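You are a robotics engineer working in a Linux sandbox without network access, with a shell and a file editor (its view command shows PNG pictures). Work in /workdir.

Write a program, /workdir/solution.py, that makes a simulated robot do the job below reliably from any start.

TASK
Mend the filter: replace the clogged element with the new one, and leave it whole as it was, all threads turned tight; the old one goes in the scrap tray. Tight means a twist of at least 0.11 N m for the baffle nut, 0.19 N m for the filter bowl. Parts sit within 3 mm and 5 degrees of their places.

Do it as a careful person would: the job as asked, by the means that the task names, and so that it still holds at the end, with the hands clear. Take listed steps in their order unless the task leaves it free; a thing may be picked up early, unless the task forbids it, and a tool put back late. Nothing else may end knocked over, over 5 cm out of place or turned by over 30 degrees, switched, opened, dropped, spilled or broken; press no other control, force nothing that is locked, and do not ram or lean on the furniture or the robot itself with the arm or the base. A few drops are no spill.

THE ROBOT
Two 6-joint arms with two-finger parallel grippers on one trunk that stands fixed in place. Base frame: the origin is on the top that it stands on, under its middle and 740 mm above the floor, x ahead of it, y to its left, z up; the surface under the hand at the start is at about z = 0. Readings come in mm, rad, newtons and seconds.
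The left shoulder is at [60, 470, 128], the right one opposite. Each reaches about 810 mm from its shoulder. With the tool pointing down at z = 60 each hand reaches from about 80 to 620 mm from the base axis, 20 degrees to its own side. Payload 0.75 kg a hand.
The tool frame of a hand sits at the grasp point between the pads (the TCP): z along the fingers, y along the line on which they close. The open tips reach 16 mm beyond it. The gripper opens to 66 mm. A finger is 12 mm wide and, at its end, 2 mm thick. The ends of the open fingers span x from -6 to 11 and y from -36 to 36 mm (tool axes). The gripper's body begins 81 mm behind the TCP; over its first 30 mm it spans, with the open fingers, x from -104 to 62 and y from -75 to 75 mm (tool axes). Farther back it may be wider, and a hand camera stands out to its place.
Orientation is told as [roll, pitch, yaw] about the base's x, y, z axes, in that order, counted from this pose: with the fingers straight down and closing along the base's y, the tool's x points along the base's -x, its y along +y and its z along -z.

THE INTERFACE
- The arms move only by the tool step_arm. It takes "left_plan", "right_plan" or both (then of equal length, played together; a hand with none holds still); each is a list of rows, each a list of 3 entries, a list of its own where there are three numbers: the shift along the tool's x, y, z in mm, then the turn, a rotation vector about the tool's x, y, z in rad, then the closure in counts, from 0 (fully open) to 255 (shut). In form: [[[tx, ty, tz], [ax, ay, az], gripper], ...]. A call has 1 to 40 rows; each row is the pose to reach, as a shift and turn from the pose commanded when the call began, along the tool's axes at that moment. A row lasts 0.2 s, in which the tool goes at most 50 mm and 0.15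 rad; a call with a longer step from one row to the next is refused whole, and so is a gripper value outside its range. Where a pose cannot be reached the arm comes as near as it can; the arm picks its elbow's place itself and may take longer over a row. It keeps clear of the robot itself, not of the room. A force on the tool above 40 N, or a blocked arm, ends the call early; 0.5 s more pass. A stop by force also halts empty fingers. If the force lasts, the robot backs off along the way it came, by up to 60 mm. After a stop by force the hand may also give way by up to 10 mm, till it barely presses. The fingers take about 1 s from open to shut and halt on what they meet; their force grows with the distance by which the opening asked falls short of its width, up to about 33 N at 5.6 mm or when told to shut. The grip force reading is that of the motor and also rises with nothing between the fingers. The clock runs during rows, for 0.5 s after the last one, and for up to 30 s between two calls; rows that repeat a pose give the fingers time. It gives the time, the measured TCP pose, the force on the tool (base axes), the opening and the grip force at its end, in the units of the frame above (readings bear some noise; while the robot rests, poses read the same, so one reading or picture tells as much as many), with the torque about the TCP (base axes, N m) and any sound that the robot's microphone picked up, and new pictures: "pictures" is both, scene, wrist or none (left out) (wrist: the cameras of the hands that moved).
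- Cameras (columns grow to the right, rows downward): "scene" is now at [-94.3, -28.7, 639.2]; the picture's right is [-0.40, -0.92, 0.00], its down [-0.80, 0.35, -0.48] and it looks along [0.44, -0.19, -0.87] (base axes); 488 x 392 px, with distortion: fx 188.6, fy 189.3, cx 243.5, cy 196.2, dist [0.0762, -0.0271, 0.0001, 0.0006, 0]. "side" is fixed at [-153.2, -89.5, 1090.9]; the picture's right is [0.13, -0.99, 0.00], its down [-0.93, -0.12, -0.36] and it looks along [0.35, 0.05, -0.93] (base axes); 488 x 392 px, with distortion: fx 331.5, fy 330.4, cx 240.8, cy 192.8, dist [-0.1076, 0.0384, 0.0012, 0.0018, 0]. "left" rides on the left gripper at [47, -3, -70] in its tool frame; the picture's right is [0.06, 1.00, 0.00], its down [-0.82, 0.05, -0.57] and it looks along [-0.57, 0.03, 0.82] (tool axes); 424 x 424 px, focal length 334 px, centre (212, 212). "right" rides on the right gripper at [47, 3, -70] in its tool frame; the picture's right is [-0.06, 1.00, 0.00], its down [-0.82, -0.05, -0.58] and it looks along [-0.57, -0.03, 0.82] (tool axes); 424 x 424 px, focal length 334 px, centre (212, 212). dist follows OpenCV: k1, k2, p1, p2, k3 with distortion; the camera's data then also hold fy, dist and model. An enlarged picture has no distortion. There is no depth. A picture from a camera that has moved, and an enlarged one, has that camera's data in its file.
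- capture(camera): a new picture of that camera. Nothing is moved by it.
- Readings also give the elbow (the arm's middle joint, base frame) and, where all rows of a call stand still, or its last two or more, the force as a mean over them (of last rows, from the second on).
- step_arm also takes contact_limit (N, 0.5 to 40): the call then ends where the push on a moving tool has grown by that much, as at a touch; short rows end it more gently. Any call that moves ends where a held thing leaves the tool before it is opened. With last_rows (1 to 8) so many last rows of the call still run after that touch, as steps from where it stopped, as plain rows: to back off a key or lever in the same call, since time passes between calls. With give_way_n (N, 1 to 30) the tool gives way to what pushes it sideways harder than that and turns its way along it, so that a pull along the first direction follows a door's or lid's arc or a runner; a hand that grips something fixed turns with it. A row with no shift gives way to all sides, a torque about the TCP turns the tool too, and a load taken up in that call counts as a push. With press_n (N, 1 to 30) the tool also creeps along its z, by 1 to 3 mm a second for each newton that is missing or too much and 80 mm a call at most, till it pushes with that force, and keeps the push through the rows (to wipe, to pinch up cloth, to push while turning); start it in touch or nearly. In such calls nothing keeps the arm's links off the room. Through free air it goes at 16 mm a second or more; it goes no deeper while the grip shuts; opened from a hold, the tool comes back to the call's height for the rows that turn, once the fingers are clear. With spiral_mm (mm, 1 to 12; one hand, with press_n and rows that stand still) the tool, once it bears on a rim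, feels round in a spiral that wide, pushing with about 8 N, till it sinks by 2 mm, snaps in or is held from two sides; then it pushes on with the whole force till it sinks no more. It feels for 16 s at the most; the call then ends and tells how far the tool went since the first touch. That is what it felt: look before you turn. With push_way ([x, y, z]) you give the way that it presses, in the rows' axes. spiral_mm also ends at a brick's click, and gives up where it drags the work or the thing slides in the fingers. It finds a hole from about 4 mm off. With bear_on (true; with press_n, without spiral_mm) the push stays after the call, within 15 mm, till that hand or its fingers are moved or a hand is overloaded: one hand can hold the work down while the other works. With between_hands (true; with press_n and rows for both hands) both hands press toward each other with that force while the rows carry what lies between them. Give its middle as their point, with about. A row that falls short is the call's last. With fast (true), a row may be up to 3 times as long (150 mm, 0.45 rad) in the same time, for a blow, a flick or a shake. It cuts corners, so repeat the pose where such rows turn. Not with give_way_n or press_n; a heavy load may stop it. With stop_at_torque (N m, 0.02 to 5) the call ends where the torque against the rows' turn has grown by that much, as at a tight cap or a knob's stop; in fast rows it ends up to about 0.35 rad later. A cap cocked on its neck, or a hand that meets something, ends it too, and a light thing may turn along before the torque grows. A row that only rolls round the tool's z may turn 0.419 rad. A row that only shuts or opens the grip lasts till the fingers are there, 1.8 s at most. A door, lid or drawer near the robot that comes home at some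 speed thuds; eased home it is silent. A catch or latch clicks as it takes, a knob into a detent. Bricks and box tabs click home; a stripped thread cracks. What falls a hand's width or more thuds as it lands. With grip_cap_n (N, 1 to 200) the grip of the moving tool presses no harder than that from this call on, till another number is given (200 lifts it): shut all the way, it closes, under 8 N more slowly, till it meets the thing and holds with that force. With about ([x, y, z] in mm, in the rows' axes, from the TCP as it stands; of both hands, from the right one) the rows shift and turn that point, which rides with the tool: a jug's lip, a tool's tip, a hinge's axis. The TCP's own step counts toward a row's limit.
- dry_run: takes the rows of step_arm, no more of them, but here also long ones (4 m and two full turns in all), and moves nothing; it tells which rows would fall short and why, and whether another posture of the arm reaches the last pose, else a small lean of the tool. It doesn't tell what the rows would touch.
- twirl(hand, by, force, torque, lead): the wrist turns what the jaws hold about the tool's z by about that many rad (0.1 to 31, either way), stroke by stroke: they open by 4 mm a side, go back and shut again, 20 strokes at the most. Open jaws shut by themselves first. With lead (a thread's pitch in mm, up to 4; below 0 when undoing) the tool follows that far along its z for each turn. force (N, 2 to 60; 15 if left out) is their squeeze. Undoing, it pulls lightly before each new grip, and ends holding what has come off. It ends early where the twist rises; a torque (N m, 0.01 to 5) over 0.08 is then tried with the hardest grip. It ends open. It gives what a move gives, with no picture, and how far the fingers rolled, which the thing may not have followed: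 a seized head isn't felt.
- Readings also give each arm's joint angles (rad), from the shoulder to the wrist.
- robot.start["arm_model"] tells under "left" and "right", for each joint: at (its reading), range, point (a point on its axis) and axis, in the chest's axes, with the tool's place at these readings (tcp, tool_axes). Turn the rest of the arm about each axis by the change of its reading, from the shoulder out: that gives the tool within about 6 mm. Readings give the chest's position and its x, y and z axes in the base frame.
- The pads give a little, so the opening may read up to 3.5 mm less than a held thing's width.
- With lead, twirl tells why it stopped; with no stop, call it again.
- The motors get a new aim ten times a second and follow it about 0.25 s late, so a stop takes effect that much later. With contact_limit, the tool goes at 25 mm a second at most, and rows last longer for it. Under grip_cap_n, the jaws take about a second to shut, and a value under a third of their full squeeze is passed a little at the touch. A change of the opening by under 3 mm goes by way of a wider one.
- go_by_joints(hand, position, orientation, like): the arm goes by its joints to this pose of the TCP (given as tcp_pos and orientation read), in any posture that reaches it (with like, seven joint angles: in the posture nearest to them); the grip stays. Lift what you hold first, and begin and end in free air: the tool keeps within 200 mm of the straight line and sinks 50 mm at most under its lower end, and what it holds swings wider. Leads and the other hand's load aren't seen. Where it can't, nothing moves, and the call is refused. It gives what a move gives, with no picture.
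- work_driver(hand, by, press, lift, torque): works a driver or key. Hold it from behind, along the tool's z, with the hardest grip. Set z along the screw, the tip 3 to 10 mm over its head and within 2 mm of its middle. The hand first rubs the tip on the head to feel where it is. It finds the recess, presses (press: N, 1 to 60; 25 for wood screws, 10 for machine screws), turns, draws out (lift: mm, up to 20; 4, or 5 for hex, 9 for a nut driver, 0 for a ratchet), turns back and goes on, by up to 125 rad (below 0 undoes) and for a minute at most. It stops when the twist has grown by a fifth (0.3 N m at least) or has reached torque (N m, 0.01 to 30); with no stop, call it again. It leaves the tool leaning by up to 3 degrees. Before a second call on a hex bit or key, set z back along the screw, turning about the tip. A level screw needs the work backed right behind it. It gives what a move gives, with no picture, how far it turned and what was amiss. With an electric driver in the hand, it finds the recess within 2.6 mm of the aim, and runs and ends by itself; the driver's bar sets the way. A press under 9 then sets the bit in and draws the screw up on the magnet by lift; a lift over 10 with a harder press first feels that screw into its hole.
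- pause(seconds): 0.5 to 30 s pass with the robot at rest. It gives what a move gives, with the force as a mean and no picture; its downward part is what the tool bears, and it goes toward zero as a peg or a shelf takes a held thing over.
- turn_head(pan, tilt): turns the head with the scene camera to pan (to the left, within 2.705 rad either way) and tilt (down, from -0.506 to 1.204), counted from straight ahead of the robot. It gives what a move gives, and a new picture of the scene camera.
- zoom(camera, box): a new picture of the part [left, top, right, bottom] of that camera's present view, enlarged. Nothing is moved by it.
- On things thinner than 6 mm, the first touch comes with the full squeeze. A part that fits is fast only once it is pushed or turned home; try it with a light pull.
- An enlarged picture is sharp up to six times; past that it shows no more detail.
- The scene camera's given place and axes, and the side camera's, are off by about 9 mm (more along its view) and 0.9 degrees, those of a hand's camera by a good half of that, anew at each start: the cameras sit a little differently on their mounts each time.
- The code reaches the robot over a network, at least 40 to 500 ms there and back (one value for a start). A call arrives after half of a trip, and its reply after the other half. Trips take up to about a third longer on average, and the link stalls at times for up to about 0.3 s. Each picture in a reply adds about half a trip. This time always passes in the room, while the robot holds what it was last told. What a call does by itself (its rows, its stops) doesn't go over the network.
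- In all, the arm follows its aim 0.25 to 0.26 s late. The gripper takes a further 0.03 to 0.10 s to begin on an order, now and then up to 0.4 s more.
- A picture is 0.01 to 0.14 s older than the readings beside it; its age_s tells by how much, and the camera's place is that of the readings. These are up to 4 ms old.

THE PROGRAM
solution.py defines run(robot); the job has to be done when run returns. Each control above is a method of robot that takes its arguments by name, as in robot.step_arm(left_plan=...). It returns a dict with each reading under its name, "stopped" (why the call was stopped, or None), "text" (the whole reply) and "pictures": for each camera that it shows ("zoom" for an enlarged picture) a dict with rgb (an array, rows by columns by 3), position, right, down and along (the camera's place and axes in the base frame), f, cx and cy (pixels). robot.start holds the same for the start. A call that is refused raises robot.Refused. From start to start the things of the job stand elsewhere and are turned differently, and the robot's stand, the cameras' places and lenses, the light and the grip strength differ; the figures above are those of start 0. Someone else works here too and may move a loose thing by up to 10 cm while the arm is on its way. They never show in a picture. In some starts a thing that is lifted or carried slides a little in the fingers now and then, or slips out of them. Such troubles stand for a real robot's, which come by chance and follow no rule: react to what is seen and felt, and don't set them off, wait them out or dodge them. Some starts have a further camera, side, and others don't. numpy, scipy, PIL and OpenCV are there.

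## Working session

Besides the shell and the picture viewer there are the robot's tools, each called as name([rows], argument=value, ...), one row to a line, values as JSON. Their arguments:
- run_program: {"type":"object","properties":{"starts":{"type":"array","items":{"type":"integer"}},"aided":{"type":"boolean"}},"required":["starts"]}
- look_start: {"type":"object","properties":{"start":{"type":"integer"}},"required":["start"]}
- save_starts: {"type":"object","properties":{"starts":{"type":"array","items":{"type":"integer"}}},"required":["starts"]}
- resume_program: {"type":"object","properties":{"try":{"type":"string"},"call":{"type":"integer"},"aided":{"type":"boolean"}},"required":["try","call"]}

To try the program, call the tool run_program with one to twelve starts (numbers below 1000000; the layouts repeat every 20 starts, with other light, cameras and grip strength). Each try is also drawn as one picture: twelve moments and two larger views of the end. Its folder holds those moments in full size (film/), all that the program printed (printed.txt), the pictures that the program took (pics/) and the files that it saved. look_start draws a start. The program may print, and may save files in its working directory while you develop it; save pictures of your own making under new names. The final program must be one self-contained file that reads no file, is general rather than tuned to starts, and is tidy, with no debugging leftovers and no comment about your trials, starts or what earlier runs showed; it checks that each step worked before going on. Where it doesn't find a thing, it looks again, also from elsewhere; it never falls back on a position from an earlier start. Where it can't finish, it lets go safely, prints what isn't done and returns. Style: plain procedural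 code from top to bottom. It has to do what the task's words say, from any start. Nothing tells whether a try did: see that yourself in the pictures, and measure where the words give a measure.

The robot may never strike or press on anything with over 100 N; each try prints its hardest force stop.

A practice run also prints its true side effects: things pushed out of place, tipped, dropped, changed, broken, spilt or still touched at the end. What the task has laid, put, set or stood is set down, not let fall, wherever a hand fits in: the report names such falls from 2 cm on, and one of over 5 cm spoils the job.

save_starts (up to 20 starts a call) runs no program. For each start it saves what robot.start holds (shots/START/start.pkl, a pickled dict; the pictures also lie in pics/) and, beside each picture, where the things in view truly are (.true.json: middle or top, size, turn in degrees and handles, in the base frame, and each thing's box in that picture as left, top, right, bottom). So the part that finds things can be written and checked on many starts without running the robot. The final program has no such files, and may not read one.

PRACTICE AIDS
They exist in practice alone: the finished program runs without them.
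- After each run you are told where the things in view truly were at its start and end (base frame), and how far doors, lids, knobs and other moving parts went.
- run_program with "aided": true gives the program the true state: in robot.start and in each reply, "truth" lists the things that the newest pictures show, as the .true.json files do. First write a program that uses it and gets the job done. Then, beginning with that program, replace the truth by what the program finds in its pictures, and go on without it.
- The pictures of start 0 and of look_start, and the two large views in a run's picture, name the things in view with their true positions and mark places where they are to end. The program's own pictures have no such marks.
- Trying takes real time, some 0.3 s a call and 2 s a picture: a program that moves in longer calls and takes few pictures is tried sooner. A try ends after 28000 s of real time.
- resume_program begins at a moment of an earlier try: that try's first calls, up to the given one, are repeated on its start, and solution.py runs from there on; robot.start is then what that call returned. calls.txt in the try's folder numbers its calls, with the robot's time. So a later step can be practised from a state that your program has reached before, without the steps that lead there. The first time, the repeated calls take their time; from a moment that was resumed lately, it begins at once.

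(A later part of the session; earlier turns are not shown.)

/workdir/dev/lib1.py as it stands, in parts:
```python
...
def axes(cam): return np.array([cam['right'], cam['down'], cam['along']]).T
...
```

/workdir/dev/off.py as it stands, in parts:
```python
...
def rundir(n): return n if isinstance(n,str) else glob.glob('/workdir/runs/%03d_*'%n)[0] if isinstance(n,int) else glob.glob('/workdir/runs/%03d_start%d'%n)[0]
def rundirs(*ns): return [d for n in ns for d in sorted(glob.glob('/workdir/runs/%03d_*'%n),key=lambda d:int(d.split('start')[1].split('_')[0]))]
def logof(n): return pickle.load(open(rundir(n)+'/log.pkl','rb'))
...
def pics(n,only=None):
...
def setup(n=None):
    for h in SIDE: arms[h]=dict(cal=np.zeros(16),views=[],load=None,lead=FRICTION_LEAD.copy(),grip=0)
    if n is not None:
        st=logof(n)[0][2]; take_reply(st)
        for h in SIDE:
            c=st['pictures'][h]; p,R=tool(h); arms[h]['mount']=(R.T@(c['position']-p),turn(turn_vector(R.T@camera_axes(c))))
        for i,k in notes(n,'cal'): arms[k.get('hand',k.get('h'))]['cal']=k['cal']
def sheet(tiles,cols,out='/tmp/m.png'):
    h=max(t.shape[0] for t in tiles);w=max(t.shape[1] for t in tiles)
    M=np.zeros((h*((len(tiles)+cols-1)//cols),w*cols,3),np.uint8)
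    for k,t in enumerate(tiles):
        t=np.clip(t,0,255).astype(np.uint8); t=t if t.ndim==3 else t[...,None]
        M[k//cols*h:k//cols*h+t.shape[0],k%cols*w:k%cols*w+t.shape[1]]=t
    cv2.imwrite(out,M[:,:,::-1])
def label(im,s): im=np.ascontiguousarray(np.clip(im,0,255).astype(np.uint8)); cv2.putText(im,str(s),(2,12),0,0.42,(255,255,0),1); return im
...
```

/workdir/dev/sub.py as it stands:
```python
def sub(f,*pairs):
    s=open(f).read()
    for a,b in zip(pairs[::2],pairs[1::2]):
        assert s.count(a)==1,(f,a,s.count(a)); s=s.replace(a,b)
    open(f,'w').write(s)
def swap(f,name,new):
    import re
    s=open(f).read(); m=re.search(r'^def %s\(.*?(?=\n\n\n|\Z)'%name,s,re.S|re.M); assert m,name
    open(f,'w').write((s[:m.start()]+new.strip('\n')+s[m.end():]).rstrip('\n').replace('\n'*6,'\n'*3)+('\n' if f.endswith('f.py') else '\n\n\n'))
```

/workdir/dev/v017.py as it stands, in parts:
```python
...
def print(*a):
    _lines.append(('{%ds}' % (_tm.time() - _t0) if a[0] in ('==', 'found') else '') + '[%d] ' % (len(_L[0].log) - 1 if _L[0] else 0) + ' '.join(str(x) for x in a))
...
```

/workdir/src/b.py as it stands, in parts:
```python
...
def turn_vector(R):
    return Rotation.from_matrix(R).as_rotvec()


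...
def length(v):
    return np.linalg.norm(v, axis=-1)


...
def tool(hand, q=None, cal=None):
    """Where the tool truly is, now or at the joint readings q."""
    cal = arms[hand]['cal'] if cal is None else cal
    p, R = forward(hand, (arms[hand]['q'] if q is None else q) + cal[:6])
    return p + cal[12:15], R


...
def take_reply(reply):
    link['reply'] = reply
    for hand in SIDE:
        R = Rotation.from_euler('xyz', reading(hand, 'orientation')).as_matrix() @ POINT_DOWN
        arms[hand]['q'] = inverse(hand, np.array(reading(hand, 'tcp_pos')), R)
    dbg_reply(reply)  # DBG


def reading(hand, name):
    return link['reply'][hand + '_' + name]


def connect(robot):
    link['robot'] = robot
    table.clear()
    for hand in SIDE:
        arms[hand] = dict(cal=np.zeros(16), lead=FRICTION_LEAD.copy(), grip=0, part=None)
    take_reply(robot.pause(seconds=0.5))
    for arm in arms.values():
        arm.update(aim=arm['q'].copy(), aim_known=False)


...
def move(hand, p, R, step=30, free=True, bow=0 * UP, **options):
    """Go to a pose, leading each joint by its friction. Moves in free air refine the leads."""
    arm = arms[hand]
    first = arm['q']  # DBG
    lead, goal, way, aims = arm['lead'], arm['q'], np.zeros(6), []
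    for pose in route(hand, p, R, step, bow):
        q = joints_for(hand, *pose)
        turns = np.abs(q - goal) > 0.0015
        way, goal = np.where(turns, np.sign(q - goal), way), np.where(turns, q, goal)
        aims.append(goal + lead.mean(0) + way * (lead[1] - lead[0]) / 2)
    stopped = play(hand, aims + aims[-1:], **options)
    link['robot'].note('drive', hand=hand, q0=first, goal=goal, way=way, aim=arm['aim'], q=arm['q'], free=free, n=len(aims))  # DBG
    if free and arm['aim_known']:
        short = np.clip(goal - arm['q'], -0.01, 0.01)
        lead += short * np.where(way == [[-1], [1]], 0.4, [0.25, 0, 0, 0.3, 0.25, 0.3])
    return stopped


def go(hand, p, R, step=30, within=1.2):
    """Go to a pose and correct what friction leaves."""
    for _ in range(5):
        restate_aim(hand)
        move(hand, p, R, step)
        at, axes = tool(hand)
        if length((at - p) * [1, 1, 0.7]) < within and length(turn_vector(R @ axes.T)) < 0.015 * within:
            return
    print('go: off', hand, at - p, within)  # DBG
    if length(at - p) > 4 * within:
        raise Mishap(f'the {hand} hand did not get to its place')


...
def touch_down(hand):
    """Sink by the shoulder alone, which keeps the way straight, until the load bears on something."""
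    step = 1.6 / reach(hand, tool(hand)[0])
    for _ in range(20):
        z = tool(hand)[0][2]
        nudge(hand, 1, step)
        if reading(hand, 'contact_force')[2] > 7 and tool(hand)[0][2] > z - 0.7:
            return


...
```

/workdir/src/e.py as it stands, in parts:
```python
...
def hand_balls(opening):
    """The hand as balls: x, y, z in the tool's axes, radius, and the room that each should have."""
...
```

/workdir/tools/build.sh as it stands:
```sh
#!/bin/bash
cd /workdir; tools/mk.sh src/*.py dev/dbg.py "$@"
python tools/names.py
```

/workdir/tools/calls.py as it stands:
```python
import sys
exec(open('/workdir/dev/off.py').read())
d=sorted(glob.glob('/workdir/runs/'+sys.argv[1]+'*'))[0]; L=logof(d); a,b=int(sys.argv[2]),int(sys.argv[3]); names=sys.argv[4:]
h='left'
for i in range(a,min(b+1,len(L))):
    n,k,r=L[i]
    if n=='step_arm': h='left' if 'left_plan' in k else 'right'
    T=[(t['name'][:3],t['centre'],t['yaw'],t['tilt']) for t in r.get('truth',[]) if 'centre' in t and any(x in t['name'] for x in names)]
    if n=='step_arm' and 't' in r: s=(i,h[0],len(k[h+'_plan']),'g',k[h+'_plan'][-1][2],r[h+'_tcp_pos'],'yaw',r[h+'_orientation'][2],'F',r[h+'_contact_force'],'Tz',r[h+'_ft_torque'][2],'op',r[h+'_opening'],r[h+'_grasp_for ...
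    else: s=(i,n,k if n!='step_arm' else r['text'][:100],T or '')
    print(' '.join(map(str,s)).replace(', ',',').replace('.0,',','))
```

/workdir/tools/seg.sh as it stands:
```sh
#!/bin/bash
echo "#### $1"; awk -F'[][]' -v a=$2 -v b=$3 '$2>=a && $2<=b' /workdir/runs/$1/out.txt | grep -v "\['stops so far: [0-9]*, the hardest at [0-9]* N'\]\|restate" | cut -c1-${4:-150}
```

```bash
cd /workdir; cp -r src keep/src025; grep -E "Mishap|>>|bow |regrip|go: off|plain" runs/025_*/out.txt | cut -c6-170; python - <<'EOF'
import glob,re
for f in sorted(glob.glob('runs/025_*/out.txt')):
    print(f[5:17],[ (len(v),max(v)) for v in (eval(l.split('tighten')[1]) for l in open(f) if '] tighten' in l)], [l.split('seat ')[1].split()[0] for l in open(f) if '] seat ' in l], [l.split('screw ')[1].split()[0] for l in open(f) if '] screw ' in l])
EOF
tools/seg.sh 024_start337 594 624 170
```

```text
025_start400/out.txt:[423] go: off left [ 0.97 -0.93 -0.32] 1.2
025_start402/out.txt:[500] plain 0.06
025_start402/out.txt:[500] Mishap: the filter bowl is no longer at [152.  80.   0.].
025_start403/out.txt:[72] go: off left [-0.28  1.04 -1.75] 1.2
025_start403/out.txt:[452] go: off left [ 1.37  0.35 -0.26] 1.2
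025_start404/out.txt:[107] bow [ 35.99 -34.71   0.  ] 2.3 -> 1.0
025_start404/out.txt:[121] bow [ 36.93 -33.71   0.  ] 1.4 -> 1.0
025_start404/out.txt:[430] bow [ 36.42 -34.26   0.  ] 5.5 -> 1.0
025_start404/out.txt:[440] bow [ 36.74 -33.91   0.  ] 1.8 -> 1.0
025_start405/out.txt:[112] bow [22.22 44.79  0.  ] 1.6 -> 1.0
025_start405/out.txt:[427] bow [22.12 44.84  0.  ] 1.2 -> 1.0
025_start406/out.txt:[257] go: off right [-0.12 -0.35 -3.92] 1.5
025_start408/out.txt:[249] go: off right [-0.12  1.6   0.1 ] 1.5
025_start409/out.txt:[395] go: off left [-0.07 -1.36  0.11] 1.2
025_start409/out.txt:[410] go: off left [-0.87  1.03 -3.1 ] 1.2
025_start411/out.txt:[127] bow [31.41 38.9   0.  ] 4.7 -> 1.0
025_start400 [(5, 0.3), (10, 0.64)] ['0', '0', '0'] ['37.8', '19.2']
025_start401 [(8, 0.3), (11, 0.58)] ['0', '0', '0'] ['38.1', '19.2']
025_start402 [(5, 0.27), (11, 0.68)] ['0', '0', '1', '0'] ['38.0', '18.5']
025_start403 [(10, 0.29), (11, 0.47)] ['0', '0', '0'] ['39.1', '18.6']
025_start404 [(7, 0.27), (9, 0.62)] ['0', '0', '0'] ['38.8', '18.9']
025_start405 [(9, 0.28), (7, 0.6)] ['0', '0', '0'] ['37.7', '18.7']
025_start406 [(12, 0.27), (10, 0.49)] ['0', '0', '0'] ['38.7', '19.6']
025_start407 [(7, 0.28), (10, 0.64)] ['0', '0', '0'] ['37.7', '19.0']
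025_start408 [(4, 0.27), (10, 0.58)] ['0', '0', '0'] ['38.8', '18.6']
025_start409 [(11, 0.27), (11, 0.43)] ['0', '0', '0'] ['38.7', '18.9']
025_start410 [(6, 0.27), (8, 0.64)] ['0', '0', '0'] ['37.7', '20.0']
025_start411 [(7, 0.28), (11, 0.66)] ['0', '0', '0'] ['38.7', '19.2']
#### 024_start337
[596] see filter bowl 0.52 [395.16 424.08  26.78] err [ 1.6 -1.  -1.5] tilt 93
[598] see filter bowl 0.54 [393.47 424.49  27.06] err [ 0.1 -0.8 -1.5] tilt 93
[600] see filter bowl 0.54 [393.15 424.23  26.86] err [-0.4 -0.9 -1.5] tilt 93
[605] load 0.52 [-38.82   0.    37.28] tilt 44.0 err [1.1 0.5 0.2] tilt 13
[607] load 0.49 [-38.89  -0.    37.29] tilt 44.0 err [-0.8  1.7  0.8] tilt 14
[612]    >> ['stopped in row 2 (left hand): the force on the tool passed its limit at 40 N (the readings are from after the stop); the commanded pose is now the mea']
[612] Mishap: stopped in row 2 (left hand): the force on the tool passed its limit at 40 N (the readings are from after the stop); the commanded pose is now the measured 
{1345s}[612] == install ('filter bowl',) 1130.5
[617] load 0.25 [-44.94  -0.    34.4 ] tilt 48.0 err [-4.4 12.3 10.3] tilt 0
[617] load 0.44 [-47.44  -0.    46.13] tilt 34.0 err [1.  1.8 2.3] tilt 0
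[620] load 0.39 [-49.85  -0.    46.74] tilt 34.8 err [0.1 0.9 1. ] tilt 1
[620] load 0.39 [-49.85  -0.    46.74] tilt 34.8 err [0.1 0.9 1. ] tilt 1
[622] down p [-21.2 181.9  68.5] Fz 10.5 Tz 0.02 op 45.4 24.2 
```

View /workdir/runs/025_start402/film.png

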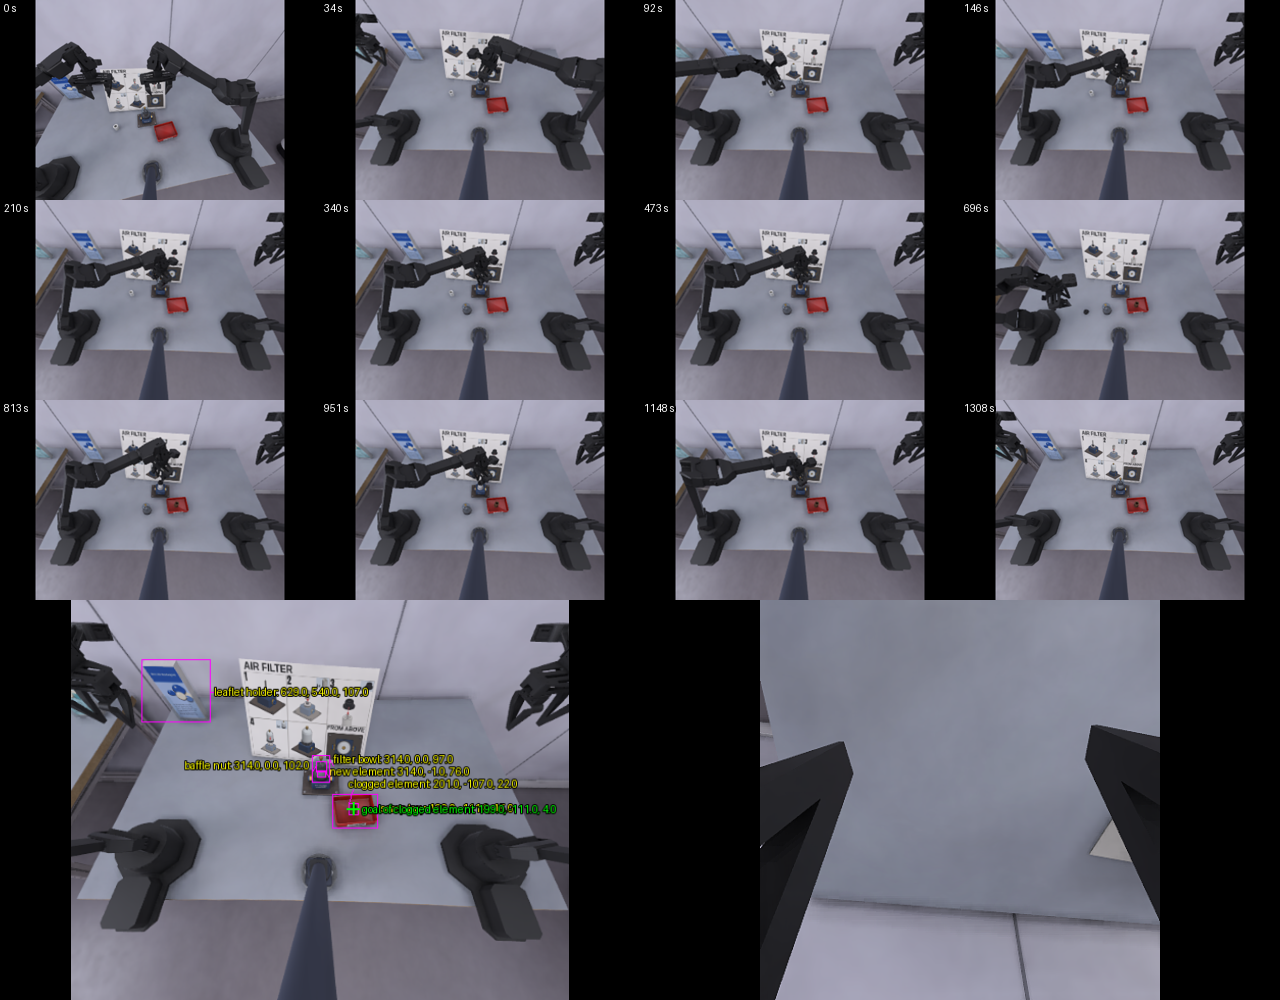

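```bash
cd /workdir; python tools/calls.py 024_start337 604 613 | cut -c1-200; python - <<'EOF'
exec(open('/workdir/dev/off.py').read())
F=[]
for d in rundirs(24,25):
    for i,(name,kw,r) in enumerate(logof(d)):
        for t,k in r.get('notes',[]):
            if t=='drive' and k['free']:
                F.append((r[k['hand']+'_contact_force'][2],d[-12:],i))
f=np.array([x[0] for x in F]); print(len(f),np.percentile(f,[0,1,10,50,90,99,99.5]).round(1)); print(sorted(F)[-25:])
EOF
```

```text
604 l 2 g 255 [192.4,223,206.2] yaw -0.803 F [3.1,-5,-0.2] Tz 0.04 op 48.7 24.7  
605 capture {'camera': 'left'} 
606 l 10 g 255 [194.8,223,85.8] yaw -0.821 F [0.7,0.1,1.7] Tz 0.03 op 48.7 25.3  
607 capture {'camera': 'left'} 
608 l 5 g 255 [193.5,223.3,67.7] yaw -0.828 F [1.3,2,24.8] Tz -0.01 op 45.9 25.0  
609 l 2 g 255 [193.4,223.4,67.7] yaw -0.828 F [-1.6,3.3,27.6] Tz -0.05 op 45.8 24.9  
610 l 2 g 255 [193.4,223.4,67.6] yaw -0.827 F [0.1,2,29.8] Tz -0.08 op 45.8 25.1  
611 l 2 g 255 [193.4,223.3,67.6] yaw -0.827 F [-0.7,3.5,32.8] Tz -0.06 op 45.8 24.8  
612 l 2 g 255 [192.8,223.8,64.2] yaw -0.825 F [0.1,0.7,1.2] Tz 0.03 op 45.4 25.2 stopped in row 2 (left hand): the force on the tool passed i 
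613 l 16 g 255 [191.4,222.7,210.6] yaw -0.805 F [-0.3,0.6,-4.2] Tz -0.01 op 45.4 24.2  
4344 [-4.7 -3.6 -2.5 -0.1  2.   3.   3.3]
[(3.3, '024_start321', 272), (3.3, '024_start333', 609), (3.3, '024_start336', 6), (3.3, '024_start337', 315), (3.3, '025_start402', 53), (3.3, '025_start404', 4), (3.3, '025_start407', 4), (3.3, '025_start407', 6), (3.4, '024_start302', 32), (3.4, '024_start333', 321), (3.4, '025_start409', 62), (3.5, '024_start321', 310), (3.5, '025_start400', 3), (3.5, '025_start402', 502), (3.6, '024_start330', 31), (3.7, '024_start333', 3), (3.7, '025_start401', 3), (3.9, '025_start411', 323), (4.9, '024_start333', 345), (5.2, '024_start337', 621), (8.9, '025_start409', 294), (24.8, '024_start337', 608), (27.6, '024_start337', 609), (29.8, '024_start337', 610), (32.8, '024_start337', 611)]
```

```bash
cd /workdir; cat > /tmp/ed.py <<'EOF'
exec(open('/workdir/dev/sub.py').read())
sub('src/b.py',
'''def connect(robot):''','''def bears(hand):
    """Whether the hand or its load rests on something."""
    return reading(hand, 'contact_force')[2] > 7


def connect(robot):''',
"    if free and arm['aim_known']:","    if free and arm['aim_known'] and not bears(hand):",
'''        if length((at - p) * [1, 1, 0.7]) < within and length(turn_vector(R @ axes.T)) < 0.015 * within:
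            return
    print('go: off', hand, at - p, within)  # DBG
''','''        if bears(hand) or max(length((at - p) * [1, 1, 0.7]), length(turn_vector(R @ axes.T)) / 0.015) < within:
            break
    if bears(hand) or length(at - p) > 2 * within: print('go: off', hand, at - p, within, bears(hand))  # DBG
''',
"        if reading(hand, 'contact_force')[2] > 7 and tool","        if bears(hand) and tool")
EOF
python /tmp/ed.py; tools/seg.sh 025_start409 278 300 170;  python tools/calls.py 025_start409 290 298 | cut -c1-200; python tools/calls.py 025_start406 250 259 | cut -c1-200;python tools/calls.py 025_start409 404 412 | cut -c1-200
```

```text
#### 025_start409
{379s}[281] == install ('new element',) 599.6
{385s}[285] found new element ['0.59'] 
[285] grasp new element ['0.44 left -1.5 0.0', '0.52 left 0.6 0.2']
[289] see new element 0.80 [331.77   4.76   0.  ] 
[293] see new element 0.73 [332.43   5.12   0.  ] 
[299] see new element 0.66 [332.21   4.92   0.  ] 
290 l 10 g 84 [335.1,13.2,58.1] yaw -2.55 F [0.1,-1,1.0] Tz 0.03 op 44.2 0.0  
291 l 2 g 84 [334.9,12.9,57.1] yaw -2.55 F [3.5,-5.6,-0.5] Tz -0.01 op 44.2 0.0  
292 l 2 g 84 [334.3,12.3,59.8] yaw -2.548 F [0.1,-2.9,-1.2] Tz 0.02 op 44.2 0.1  
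293 capture {'camera': 'left'} 
294 l 5 g 84 [334.1,14.3,21.4] yaw -2.557 F [1,-1,8.9] Tz 0.0 op 44.4 0.2  
295 l 2 g 84 [335.3,10.7,23.1] yaw -2.557 F [-0.4,-0.2,-0.5] Tz -0.01 op 44.4 0.0  
296 l 2 g 84 [334.7,15.7,19.8] yaw -2.549 F [1.2,2,-2.2] Tz -0.03 op 44.0 0.1  
297 l 2 g 84 [334.5,13.6,20.3] yaw -2.559 F [-2.7,5.2,0.7] Tz -0.03 op 44.3 0.1  
298 l 2 g 84 [335.3,13,20.6] yaw -2.557 F [-0.9,3.7,-2.0] Tz -0.06 op 44.4 0.3  
250 r 7 g 84 [151.6,92.9,124.6] yaw 1.27 F [-0.8,-0.9,0.8] Tz 0.0 op 44.0 0.0  
251 r 2 g 84 [152.3,95.4,130.2] yaw 1.271 F [0.2,-2.5,-1.2] Tz 0.0 op 44.0 0.2  
252 capture {'camera': 'right'} 
253 r 5 g 84 [153.4,111,86.4] yaw 1.267 F [-0.5,-6.9,-0.3] Tz 0.01 op 44.0 0.1  
254 r 2 g 84 [153.4,110.9,86.5] yaw 1.271 F [0.4,6.1,0.4] Tz -0.05 op 44.0 0.0  
255 r 2 g 84 [155,110.9,86.7] yaw 1.271 F [0.3,3.4,-1.4] Tz 0.02 op 44.0 0.1  
256 r 2 g 84 [155.1,111,87.0] yaw 1.271 F [-0.4,2.6,-0.5] Tz 0.0 op 44.0 0.1  
257 r 2 g 84 [154.9,110.3,86.0] yaw 1.271 F [1.8,7.5,-0.1] Tz 0.0 op 44.0 0.0  
258 capture {'camera': 'right'} 
259 r 1 g 255 [155,110.5,86.3] yaw 1.271 F [1.1,8.4,0.4] Tz -0.05 op 26.0 28.9  
404 l 24 g 255 [267.2,4.4,114.0] yaw 2.52 F [-1.5,2.5,3.7] Tz 0.05 op 23.2 32.7  
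405 l 1 g 100 [267.1,4.6,114.1] yaw 2.52 F [-1.9,3.6,-1.5] Tz 0.04 op 40.2 0.0  
406 l 24 g 100 [266,4.3,116.4] yaw -0.965 F [2.3,-4.7,0.8] Tz -0.03 op 40.2 0.0  
407 l 2 g 100 [266.3,4,112.1] yaw -0.972 F [-2.5,5.2,-1.0] Tz -0.01 op 40.2 0.0  
408 l 2 g 100 [266.3,5.1,115.2] yaw -0.972 F [2.6,-4.8,-0.1] Tz 0.04 op 40.2 0.1  
409 l 2 g 100 [267.2,3.1,114.1] yaw -0.973 F [-2,5.8,-2.1] Tz 0.02 op 40.2 0.1  
410 l 2 g 100 [266.4,5.3,112.0] yaw -0.972 F [1.9,-6.8,0.0] Tz 0.04 op 40.2 0.2  
411 l 1 g 255 [266.5,5.4,113.3] yaw -0.972 F [2.9,-8.8,-0.2] Tz 0.03 op 23.7 33.7  
412 l 24 g 255 [268.1,3.8,112.8] yaw 2.52 F [-0.3,-0.8,0.6] Tz 0.03 op 23.7 33.3  
```

```bash
cd /workdir; cat > /tmp/ed.py <<'EOF'
exec(open('/workdir/dev/sub.py').read())
sub('src/b.py',
'''def bears(hand):
    """Whether the hand or its load rests on something."""
    return reading(hand, 'contact_force')[2] > 7
''','''def bears(hand, force=7):
    """Whether the hand or its load rests on something, with more than this force in N."""
    return reading(hand, 'contact_force')[2] > force
''',
"        if bears(hand) or max(","        if bears(hand, 15) or max(")
EOF
python /tmp/ed.py; awk 'length>120 && !/# DBG/' src/*.py; tools/build.sh
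```

```text
unused: []
```

run_program(starts=[412,413,414,415,416,417,418,419,420,422,426,429])

```text
start 412: the program ran to its end; ended at 1038 s after 488 calls; force stops 0; side effects: none; picture: runs/026_start412/film.png
truly, at the start (base frame, mm): new element middle [102.0, 50.0, 18.0], turned 33.0 degrees; baffle nut middle [214.0, 100.0, 102.0], turned -90.0 degrees; filter bowl middle [214.0, 100.0, 97.0], turned -90.0 degrees; clogged element middle [214.0, 100.0, 76.0], turned -90.0 degrees; scrap tray top [189.0, -96.0, 4.0], turned -93.0 degrees; leaflet middle [435.0, -6.0, 133.0], turned -94.0 degrees; scrap tray middle [189.0, -96.0, 15.0], turned -93.0 degrees
truly, at the end (base frame, mm): new element middle [214.0, 100.0, 76.0], turned -19.0 degrees; baffle nut middle [214.0, 100.0, 102.0], turned -67.0 degrees; filter bowl middle [214.0, 100.0, 97.0], turned -98.0 degrees; clogged element middle [184.0, -100.0, 22.0], turned -94.0 degrees; scrap tray top [189.0, -96.0, 4.0], turned -93.0 degrees; leaflet holder middle [529.0, 640.0, 107.0], turned -90.0 degrees
[488] The filter is mended.

start 413: the program ran to its end; ended at 1076 s after 494 calls; force stops 0; side effects: none; picture: runs/026_start413/film.png
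truly, at the start (base frame, mm): new element middle [184.0, 29.0, 18.0], turned -113.0 degrees; baffle nut middle [164.0, -50.0, 102.0], turned -90.0 degrees; filter bowl middle [164.0, -50.0, 97.0], turned -90.0 degrees; clogged element middle [164.0, -50.0, 76.0], turned -90.0 degrees; scrap tray top [155.0, -203.0, 4.0], turned -83.0 degrees; leaflet holder middle [479.0, 490.0, 107.0], turned -90.0 degrees; scrap tray middle [155.0, -203.0, 15.0], turned -83.0 degrees; leaflet middle [373.0, 49.0, 133.0], turned -101.0 degrees
truly, at the end (base frame, mm): new element middle [164.0, -50.0, 76.0], turned -99.0 degrees; baffle nut middle [164.0, -50.0, 102.0], turned 82.0 degrees; filter bowl middle [164.0, -50.0, 97.0], turned 162.0 degrees; clogged element middle [154.0, -206.0, 22.0], turned -94.0 degrees; scrap tray top [155.0, -203.0, 4.0], turned -83.0 degrees; leaflet holder middle [479.0, 490.0, 107.0], turned -90.0 degrees; scrap tray middle [155.0, -203.0, 15.0], turned -83.0 degrees
[494] The filter is mended.

start 414: the program ran to its end; ended at 1316 s after 648 calls; force stops 0; side effects: none; picture: runs/026_start414/film.png
truly, at the start (base frame, mm): new element middle [120.0, 171.0, 18.0], turned 155.0 degrees; baffle nut middle [214.0, 50.0, 102.0], turned -90.0 degrees; filter bowl middle [214.0, 50.0, 97.0], turned -90.0 degrees; clogged element middle [214.0, 50.0, 76.0], turned -90.0 degrees; scrap tray top [145.0, -203.0, 4.0], turned -89.0 degrees; leaflet middle [388.0, -10.0, 133.0], turned -92.0 degrees; scrap tray middle [145.0, -203.0, 15.0], turned -89.0 degrees
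truly, at the end (base frame, mm): new element middle [214.0, 50.0, 76.0], turned 163.0 degrees; baffle nut middle [214.0, 50.0, 102.0], turned -36.0 degrees; filter bowl middle [214.0, 50.0, 97.0], turned 139.0 degrees; clogged element middle [144.0, -207.0, 22.0], turned -93.0 degrees; scrap tray top [145.0, -203.0, 4.0], turned -89.0 degrees; leaflet holder middle [529.0, 590.0, 107.0], turned -90.0 degrees; scrap tray middle [145.0, -203.0, 15.0], turned -89.0 degrees
[648] The filter is mended.

start 415: the program ran to its end; ended at 1159 s after 514 calls; force stops 0; side effects: none; picture: runs/026_start415/film.png
truly, at the start (base frame, mm): new element middle [343.0, -41.0, 18.0], turned -132.0 degrees; baffle nut middle [314.0, 50.0, 102.0], turned -90.0 degrees; filter bowl middle [314.0, 50.0, 97.0], turned -90.0 degrees; clogged element middle [314.0, 50.0, 76.0], turned -90.0 degrees; scrap tray top [223.0, -119.0, 4.0], turned -109.0 degrees; scrap tray middle [223.0, -119.0, 15.0], turned -109.0 degrees; leaflet middle [546.0, 68.0, 133.0], turned -79.0 degrees
truly, at the end (base frame, mm): new element middle [314.0, 49.0, 76.0], turned -142.0 degrees; baffle nut middle [314.0, 50.0, 102.0], turned -49.0 degrees; filter bowl middle [314.0, 50.0, 97.0], turned -124.0 degrees; clogged element middle [224.0, -119.0, 22.0], turned -89.0 degrees; scrap tray top [223.0, -119.0, 4.0], turned -109.0 degrees; scrap tray middle [223.0, -119.0, 15.0], turned -109.0 degrees
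[514] The filter is mended.

start 416: the program ran to its end; ended at 1041 s after 509 calls; force stops 0; side effects: none; picture: runs/026_start416/film.png
truly, at the start (base frame, mm): new element middle [140.0, 172.0, 18.0], turned 130.0 degrees; baffle nut middle [264.0, 100.0, 102.0], turned -90.0 degrees; filter bowl middle [264.0, 100.0, 97.0], turned -90.0 degrees; clogged element middle [264.0, 100.0, 76.0], turned -90.0 degrees; scrap tray top [251.0, -139.0, 4.0], turned -69.0 degrees; leaflet middle [532.0, 125.0, 133.0], turned -93.0 degrees; leaflet holder middle [579.0, 640.0, 107.0], turned -90.0 degrees
truly, at the end (base frame, mm): new element middle [264.0, 100.0, 76.0], turned 144.0 degrees; baffle nut middle [264.0, 100.0, 102.0], turned -62.0 degrees; filter bowl middle [264.0, 100.0, 97.0], turned -64.0 degrees; clogged element middle [247.0, -144.0, 22.0], turned -100.0 degrees; scrap tray top [251.0, -139.0, 4.0], turned -69.0 degrees; scrap tray middle [251.0, -139.0, 15.0], turned -69.0 degrees; leaflet holder middle [579.0, 640.0, 107.0], turned -90.0 degrees
[509] The filter is mended.

start 417: the program ran to its end; ended at 1222 s after 518 calls; force stops 0; side effects: none; picture: runs/026_start417/film.png
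truly, at the start (base frame, mm): new element middle [228.0, 137.0, 18.0], turned 126.0 degrees; baffle nut middle [214.0, 50.0, 102.0], turned -90.0 degrees; filter bowl middle [214.0, 50.0, 97.0], turned -90.0 degrees; clogged element middle [214.0, 50.0, 76.0], turned -90.0 degrees; scrap tray top [204.0, -157.0, 4.0], turned -121.0 degrees; scrap tray middle [204.0, -157.0, 15.0], turned -121.0 degrees; leaflet middle [512.0, 15.0, 133.0], turned -91.0 degrees
truly, at the end (base frame, mm): new element middle [214.0, 50.0, 76.0], turned 136.0 degrees; baffle nut middle [214.0, 50.0, 102.0], turned -75.0 degrees; filter bowl middle [214.0, 50.0, 97.0], turned -108.0 degrees; clogged element middle [201.0, -154.0, 22.0], turned -99.0 degrees; scrap tray top [204.0, -157.0, 4.0], turned -121.0 degrees; leaflet holder middle [529.0, 590.0, 107.0], turned -90.0 degrees; scrap tray middle [204.0, -157.0, 15.0], turned -121.0 degrees
[518] The filter is mended.

start 418: the program ran to its end; ended at 1067 s after 511 calls; force stops 0; side effects: none; picture: runs/026_start418/film.png
truly, at the start (base frame, mm): new element middle [225.0, 200.0, 18.0], turned -154.0 degrees; baffle nut middle [264.0, 100.0, 102.0], turned -90.0 degrees; filter bowl middle [264.0, 100.0, 97.0], turned -90.0 degrees; clogged element middle [264.0, 100.0, 76.0], turned -90.0 degrees; scrap tray top [137.0, -101.0, 4.0], turned -118.0 degrees; leaflet middle [456.0, 30.0, 133.0], turned -87.0 degrees
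truly, at the end (base frame, mm): new element middle [264.0, 100.0, 76.0], turned -174.0 degrees; baffle nut middle [264.0, 100.0, 102.0], turned -87.0 degrees; filter bowl middle [264.0, 100.0, 97.0], turned 57.0 degrees; clogged element middle [137.0, -103.0, 22.0], turned -85.0 degrees; scrap tray top [137.0, -101.0, 4.0], turned -118.0 degrees
[511] The filter is mended.

start 419: the program ran to its end; ended at 1170 s after 415 calls; force stops 0; side effects: none; picture: runs/026_start419/film.png
truly, at the start (base frame, mm): new element middle [176.0, 140.0, 18.0], turned 46.0 degrees; baffle nut middle [164.0, 0.0, 102.0], turned -90.0 degrees; filter bowl middle [164.0, 0.0, 97.0], turned -90.0 degrees; clogged element middle [164.0, 0.0, 76.0], turned -90.0 degrees; scrap tray top [115.0, -166.0, 4.0], turned -68.0 degrees; leaflet middle [354.0, -32.0, 133.0], turned -95.0 degrees; scrap tray middle [115.0, -166.0, 15.0], turned -68.0 degrees
truly, at the end (base frame, mm): new element middle [176.0, 140.0, 18.0], turned 46.0 degrees; baffle nut middle [164.0, 0.0, 102.0], turned -90.0 degrees; filter bowl middle [383.0, -376.0, 27.0], turned 100.0 degrees; clogged element middle [164.0, 0.0, 76.0], turned -90.0 degrees; scrap tray top [115.0, -166.0, 4.0], turned -68.0 degrees; leaflet holder middle [479.0, 540.0, 107.0], turned -90.0 degrees; scrap tray middle [115.0, -166.0, 15.0], turned -68.0 degrees
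wl off, take the nut off, put the clogged element in the tray, fit the new element, screw the nut on, screw the bowl on.

start 420: the program ran to its end; ended at 1023 s after 534 calls; force stops 0; side effects: none; picture: runs/026_start420/film.png
truly, at the start (base frame, mm): new element middle [55.0, -61.0, 18.0], turned -86.0 degrees; baffle nut middle [164.0, 0.0, 102.0], turned -90.0 degrees; filter bowl middle [164.0, 0.0, 97.0], turned -90.0 degrees; scrap tray top [157.0, -215.0, 4.0], turned -65.0 degrees; leaflet holder middle [479.0, 540.0, 107.0], turned -90.0 degrees; scrap tray middle [157.0, -215.0, 15.0], turned -65.0 degrees; leaflet middle [434.0, 33.0, 133.0], turned -81.0 degrees
truly, at the end (base frame, mm): new element middle [164.0, 0.0, 76.0], turned -147.0 degrees; baffle nut middle [164.0, 0.0, 102.0], turned -47.0 degrees; filter bowl middle [164.0, 0.0, 97.0], turned -65.0 degrees; clogged element middle [158.0, -215.0, 22.0], turned -99.0 degrees; scrap tray top [157.0, -215.0, 4.0], turned -65.0 degrees; leaflet holder middle [479.0, 540.0, 107.0], turned -90.0 degrees; scrap tray middle [157.0, -215.0, 15.0], turned -65.0 degrees
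[534] The filter is mended.

start 422: the program ran to its end; ended at 1074 s after 584 calls; force stops 0; side effects: none; picture: runs/026_start422/film.png
truly, at the start (base frame, mm): new element middle [282.0, 200.0, 18.0], turned 68.0 degrees; baffle nut middle [314.0, 0.0, 102.0], turned -90.0 degrees; filter bowl middle [314.0, 0.0, 97.0], turned -90.0 degrees; clogged element middle [314.0, 0.0, 76.0], turned -90.0 degrees; scrap tray top [199.0, -111.0, 4.0], turned -84.0 degrees; scrap tray middle [199.0, -111.0, 15.0], turned -84.0 degrees; leaflet middle [502.0, 47.0, 133.0], turned -96.0 degrees
truly, at the end (base frame, mm): new element middle [314.0, -1.0, 76.0], turned 57.0 degrees; baffle nut middle [314.0, 0.0, 102.0], turned -13.0 degrees; filter bowl middle [314.0, 0.0, 97.0], turned -118.0 degrees; clogged element middle [197.0, -114.0, 22.0], turned -95.0 degrees; scrap tray top [199.0, -111.0, 4.0], turned -84.0 degrees; leaflet holder middle [629.0, 540.0, 107.0], turned -90.0 degrees; scrap tray middle [199.0, -111.0, 15.0], turned -84.0 degrees
[584] The filter is mended.

start 426: the program ran to its end; ended at 1026 s after 497 calls; force stops 0; side effects: none; picture: runs/026_start426/film.png
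truly, at the start (base frame, mm): new element middle [236.0, 188.0, 18.0], turned -132.0 degrees; baffle nut middle [164.0, 100.0, 102.0], turned -90.0 degrees; filter bowl middle [164.0, 100.0, 97.0], turned -90.0 degrees; clogged element middle [164.0, 100.0, 76.0], turned -90.0 degrees; scrap tray top [203.0, -96.0, 4.0], turned -102.0 degrees; leaflet holder middle [479.0, 640.0, 107.0], turned -90.0 degrees; leaflet middle [478.0, 28.0, 133.0], turned -88.0 degrees
truly, at the end (base frame, mm): new element middle [164.0, 100.0, 76.0], turned -148.0 degrees; baffle nut middle [164.0, 100.0, 102.0], turned -54.0 degrees; filter bowl middle [164.0, 100.0, 97.0], turned -63.0 degrees; clogged element middle [205.0, -94.0, 22.0], turned -101.0 degrees; scrap tray top [203.0, -96.0, 4.0], turned -102.0 degrees; leaflet holder middle [479.0, 640.0, 107.0], turned -90.0 degrees; scrap tray middle [203.0, -96.0, 15.0], turned -102.0 degrees
[497] The filter is mended.

start 429: the program ran to its end; ended at 1173 s after 588 calls; force stops 0; side effects: none; picture: runs/026_start429/film.png
truly, at the start (base frame, mm): new element middle [332.0, 8.0, 18.0], turned 41.0 degrees; baffle nut middle [264.0, 0.0, 102.0], turned -90.0 degrees; filter bowl middle [264.0, 0.0, 97.0], turned -90.0 degrees; clogged element middle [264.0, 0.0, 76.0], turned -90.0 degrees; scrap tray top [357.0, -202.0, 4.0], turned -85.0 degrees; scrap tray middle [357.0, -202.0, 15.0], turned -85.0 degrees; leaflet middle [538.0, 133.0, 133.0], turned -77.0 degrees
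truly, at the end (base frame, mm): new element middle [264.0, -1.0, 76.0], turned 123.0 degrees; baffle nut middle [264.0, 0.0, 102.0], turned -41.0 degrees; filter bowl middle [264.0, 0.0, 97.0], turned -125.0 degrees; clogged element middle [364.0, -210.0, 22.0], turned -116.0 degrees; scrap tray top [357.0, -202.0, 4.0], turned -85.0 degrees; scrap tray middle [357.0, -202.0, 15.0], turned -85.0 degrees; leaflet holder middle [579.0, 540.0, 107.0], turned -90.0 degrees
[588] The filter is mended.
```

```bash
cd /workdir; grep -E "Mishap|>>|regrip|go: off|plain" runs/026_*/out.txt | grep -v start419 | cut -c6-170; tools/seg.sh 026_start419 95 420 140 | grep -v -E "restate|==|>> .'stopped in row .* held"
```

```text
026_start414/out.txt:[470]    >> ['stopped in row 14 (left hand): the held thing left the tool; the commanded pose is now the measured one']
026_start414/out.txt:[470] Mishap: the filter bowl slipped out of the fingers at [223. 260. 176.].
026_start414/out.txt:[505]    >> ['stopped in row 9 (left hand): the held thing left the tool; the commanded pose is now the measured one']
026_start414/out.txt:[505] Mishap: the filter bowl slipped out of the fingers at [258. 333.  91.].
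026_start420/out.txt:[138] go: off left [-0.49  0.83 -2.3 ] 1.2 False
026_start420/out.txt:[280] plain 0.09
026_start420/out.txt:[280] Mishap: the new element is no longer at [ 65. -74.   0.].
026_start429/out.txt:[301] go: off left [ 0.58  0.9  -0.54] 1.5 True
026_start429/out.txt:[417] go: off left [ 0.43 -0.98  2.25] 1.2 False
#### 026_start419
[115] free after 7 by 5.7 p [ -0.4   0.  115.1] Fz -2.2 Tz -0.05 op 49.3 25.8 
[119] load 0.57 [-0.41  0.   54.86] tilt 0.0 
[120] Mishap: the filter bowl slipped out of the fingers at [ 28. 155.  86.].
{169s}[142] found filter bowl ['0.53'] 
[142] grasp filter bowl ['0.71 left 6.2 -0.0', '2.03 right 0.1 0.6']
[146] plain 0.30
[146] see filter bowl 0.28 [ 91.09 145.73  22.99] 
[146] Mishap: the filter bowl is no longer at [ 87. 144.  27.].
{412s}[179] found filter bowl ['0.43'] 
[179] grasp filter bowl ['0.71 left 6.2 -0.0', '2.03 right 0.1 0.6']
[183] plain 0.30
[183] see filter bowl 0.30 [ 90.47 145.26  23.76] 
[183] Mishap: the filter bowl is no longer at [ 87. 144.  27.].
{666s}[216] found filter bowl ['0.33'] 
[216] grasp filter bowl ['0.71 left 6.2 -0.0', '2.03 right 0.1 0.6']
[220] see filter bowl 0.52 [ 86.65 142.39  27.83] 
[222] see filter bowl 0.51 [ 87.19 141.15  27.95] 
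[227] see filter bowl 0.53 [ 87.77 141.02  27.83] 
[230] bow [-46.48 -18.42   0.  ] 6.7 -> 5.8
[233] load 0.47 [-43.43   0.    25.47] tilt 49.8 
[234] Mishap: the filter bowl slipped out of the fingers at [ 278. -385.   87.].
{731s}[256] found filter bowl ['0.54'] 
[256] grasp filter bowl ['0.69 right -0.2 -0.0', '10.15 right -0.2 -0.6']
[260] see filter bowl 0.32 [ 338.94 -382.91   41.48] 
[262] plain 0.25
[262] see filter bowl 0.25 [ 342.3  -383.03   41.48] 
[262] Mishap: the filter bowl is no longer at [ 339. -383.   41.].
{773s}[282] found filter bowl ['0.54'] 
[282] grasp filter bowl ['0.69 right -0.2 -0.0', '10.15 right -0.2 -0.6']
[286] see filter bowl 0.29 [ 329.35 -380.47   21.24] 
[286] Mishap: the filter bowl is no longer at [ 328. -386.   28.].
{933s}[319] found filter bowl ['0.35'] 
[319] grasp filter bowl ['0.69 right -0.2 -0.0', '10.15 right -0.2 -0.6']
[323] see filter bowl 0.28 [ 329.23 -380.58   19.34] 
[323] Mishap: the filter bowl is no longer at [ 328. -386.   28.].
[353] Mishap: the filter bowl is not in view.
[383] Mishap: the filter bowl is not in view.
[413] Mishap: the filter bowl is not in view.
[415] Not done: take the bowl off, take the nut off, put the clogged element in the tray, fit the new element, screw the nut on, screw the b
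```

```bash
cd /workdir; cat > /tmp/t12.py <<'EOF'
exec(open('/workdir/dev/off.py').read())
d=rundir((26,419))
P=pics(d,lambda j,c:j in(146,183,220,260,262,286,323) or (c=='scene' and 120<j<290))
sheet([label(cv2.resize((255*(p['rgb']/255.)**0.7).astype(np.uint8),None,fx=.85,fy=.85),(i,c)) for i,c,p,_ in P if c!='scene' or i<130 or 234<i<260],3)
EOF
python /tmp/t12.py; python tools/calls.py 026_start419 256 262 | cut -c1-160;  python tools/calls.py 026_start419 142 146 | cut -c1-160
```

```text
256 zoom {'camera': 'scene','box': [100,90,387,321]} 
257 r 8 g 0 [393.4,-380.7,172.6] yaw 0.129 F [-3.7,-2,-1.6] Tz 0.01 op 65.6 0.0  
258 r 2 g 0 [394.9,-379.8,172.6] yaw 0.133 F [-3.6,-1,-3.0] Tz 0.01 op 65.6 0.2  
259 r 1 g 0 [395.1,-379.5,172.8] yaw 0.133 F [-3.4,-1.6,-2.5] Tz 0.01 op 65.6 0.1  
260 capture {'camera': 'right'} 
261 r 8 g 0 [401,-374.5,91.1] yaw 0.175 F [1,-0.2,2.0] Tz -0.05 op 65.6 0.0  
262 capture {'camera': 'right'} 
142 zoom {'camera': 'scene','box': [100,90,387,321]} 
143 l 15 g 0 [108.8,85.3,175.5] yaw -1.513 F [-1,3.3,-0.3] Tz 0.05 op 66.0 0.0  
144 l 2 g 0 [109.7,85.4,175.8] yaw -1.51 F [0.4,-5.2,0.8] Tz -0.01 op 66.0 0.0  
145 l 1 g 0 [109.7,85.5,175.9] yaw -1.51 F [0.4,-5.3,0.6] Tz -0.04 op 66.0 0.2  
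146 capture {'camera': 'left'} 
```

View /tmp/m.png

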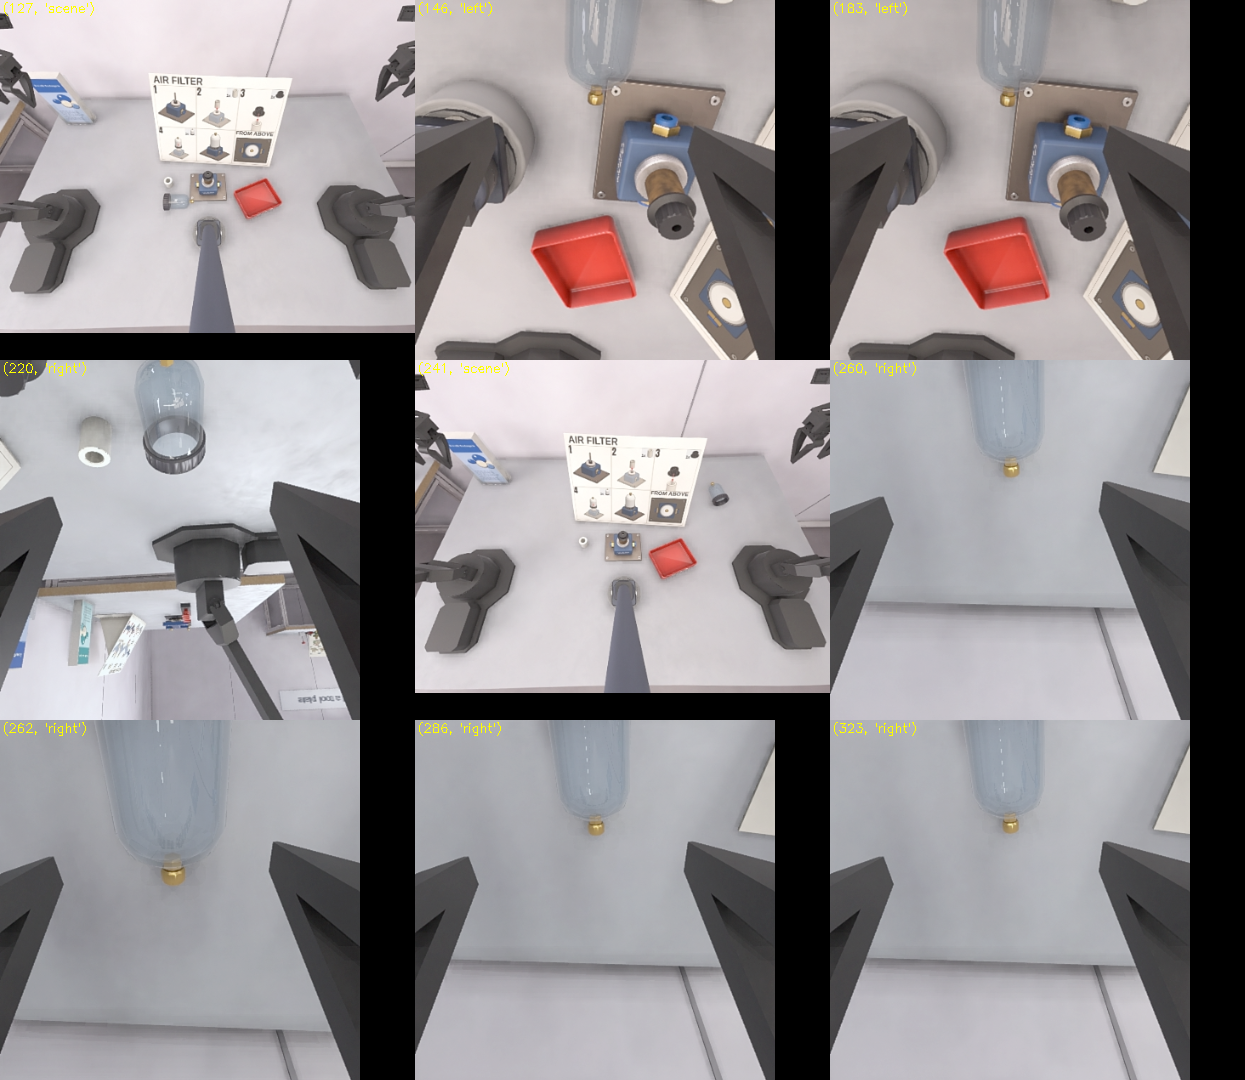

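```bash
cd /workdir; cat > /tmp/t13.py <<'EOF'
exec(open('/workdir/dev/off.py').read())
def seg(P,a,b): a=np.array(a,float);b=np.array(b,float); t=np.clip((P-a)@(b-a)/((b-a)@(b-a)),0,1); return length(P-a-t[:,None]*(b-a))
for d in rundirs(17,18,19,21,22,24):
    L=logof(d); last=None
    for i,(name,kw,r) in enumerate(L):
        if "meet the robot's body" in r['text'] and name=='step_arm':
            setup(); take_reply(r); h='left' if 'left_plan' in kw else 'right'; p,R=tool(h)
            if last is not None and length(p-last)<12: continue
            last=p; B=hand_balls(r[h+'_opening']); M=p+B[:,:3]@R.T
            dr=np.hypot(np.maximum(length(M[:,:2])-56,0),np.maximum(M[:,2]-55,0))-B[:,3]
            m=np.hypot(np.maximum(length(M[:,:2])-42,0),np.maximum(M[:,2]-135,0))-B[:,3]
            ma=seg(M,(0,0,135),(-110,0,450))-28-B[:,3]
            print(d[-12:],i,p.round(),'op',r[h+'_opening'],'drum',dr.argmin(),dr.min().round(),'post',m.argmin(),m.min().round(),M[m.argmin()].round(),'mast',ma.argmin(),ma.min().round())
EOF
python /tmp/t13.py; grep -l "dry_run" runs/*/calls.txt | head -3; grep -h -A3 "dry_run" runs/00*/calls.txt | head -8 | cut -c1-300
```

```text
s/018_start0 352 [-19. -94. 111.] op 44.2 drum 0 45.0 post 4 5.0 [  5. -50. 153.] mast 10 -6.0
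s/018_start1 554 [ 75.  66. 161.] op 23.7 drum 5 102.0 post 7 50.0 [ 72.  47. 172.] mast 18 -4.0
s/018_start1 555 [ 49.  86. 160.] op 23.7 drum 5 96.0 post 7 43.0 [ 44.  67. 170.] mast 14 -17.0
019_start105 495 [-55.  44.  26.] op 40.8 drum 5 2.0 post 17 12.0 [-59.  39. 164.] mast 17 3.0
019_start105 503 [-59.  45.  69.] op 23.4 drum 5 7.0 post 5 20.0 [-45.  50.  60.] mast 17 -1.0
019_start105 511 [-52.  50.  58.] op 23.4 drum 5 6.0 post 5 20.0 [-38.  55.  48.] mast 17 -1.0
019_start105 520 [-49.  56.  47.] op 23.4 drum 5 10.0 post 5 24.0 [-35.  61.  38.] mast 17 1.0
019_start105 527 [-44.  61.  36.] op 23.4 drum 5 12.0 post 17 18.0 [-55.  42. 173.] mast 17 1.0
019_start105 535 [-39.  66.  26.] op 23.4 drum 0 13.0 post 17 8.0 [-52.  42. 162.] mast 17 1.0
019_start107 141 [69. 69. 58.] op 64.6 drum 1 1.0 post 3 12.0 [23. 61. 81.] mast 10 34.0
019_start107 173 [78. 52. 68.] op 65.3 drum 0 -1.0 post 4 -6.0 [ 44.  26. 125.] mast 10 0.0
019_start107 205 [68. 69. 58.] op 64.8 drum 1 1.0 post 3 12.0 [23. 61. 81.] mast 10 34.0
019_start107 213 [ 59.  46. 106.] op 65.8 drum 0 34.0 post 3 -9.0 [ 23.  23. 137.] mast 10 -16.0
022_start302 634 [-26.  43. 104.] op 66.1 drum 0 36.0 post 0 -5.0 [10. 37. 96.] mast 15 -1.0
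022_start302 639 [-25.  51. 181.] op 66.1 drum 0 102.0 post 0 29.0 [  4.  63. 161.] mast 5 5.0
022_start302 647 [-25.  57. 169.] op 66.1 drum 0 88.0 post 0 30.0 [ -3.  76. 146.] mast 5 2.0
022_start314 356 [ 49. -80. 167.] op 32.2 drum 0 95.0 post 0 41.0 [ 53. -66. 151.] mast 17 -15.0
022_start314 378 [  4. -86. 187.] op 48.3 drum 5 123.0 post 0 53.0 [ 26. -68. 184.] mast 17 2.0
022_start314 388 [  8. -83. 173.] op 48.3 drum 5 110.0 post 0 41.0 [ 30. -65. 169.] mast 16 -2.0
022_start314 396 [ 12. -82. 161.] op 48.3 drum 0 97.0 post 0 32.0 [ 34. -64. 156.] mast 18 -5.0
024_start326 154 [ 3. 82. 67.] op 65.9 drum 0 -4.0 post 0 6.0 [-14.  51.  56.] mast 17 32.0
```

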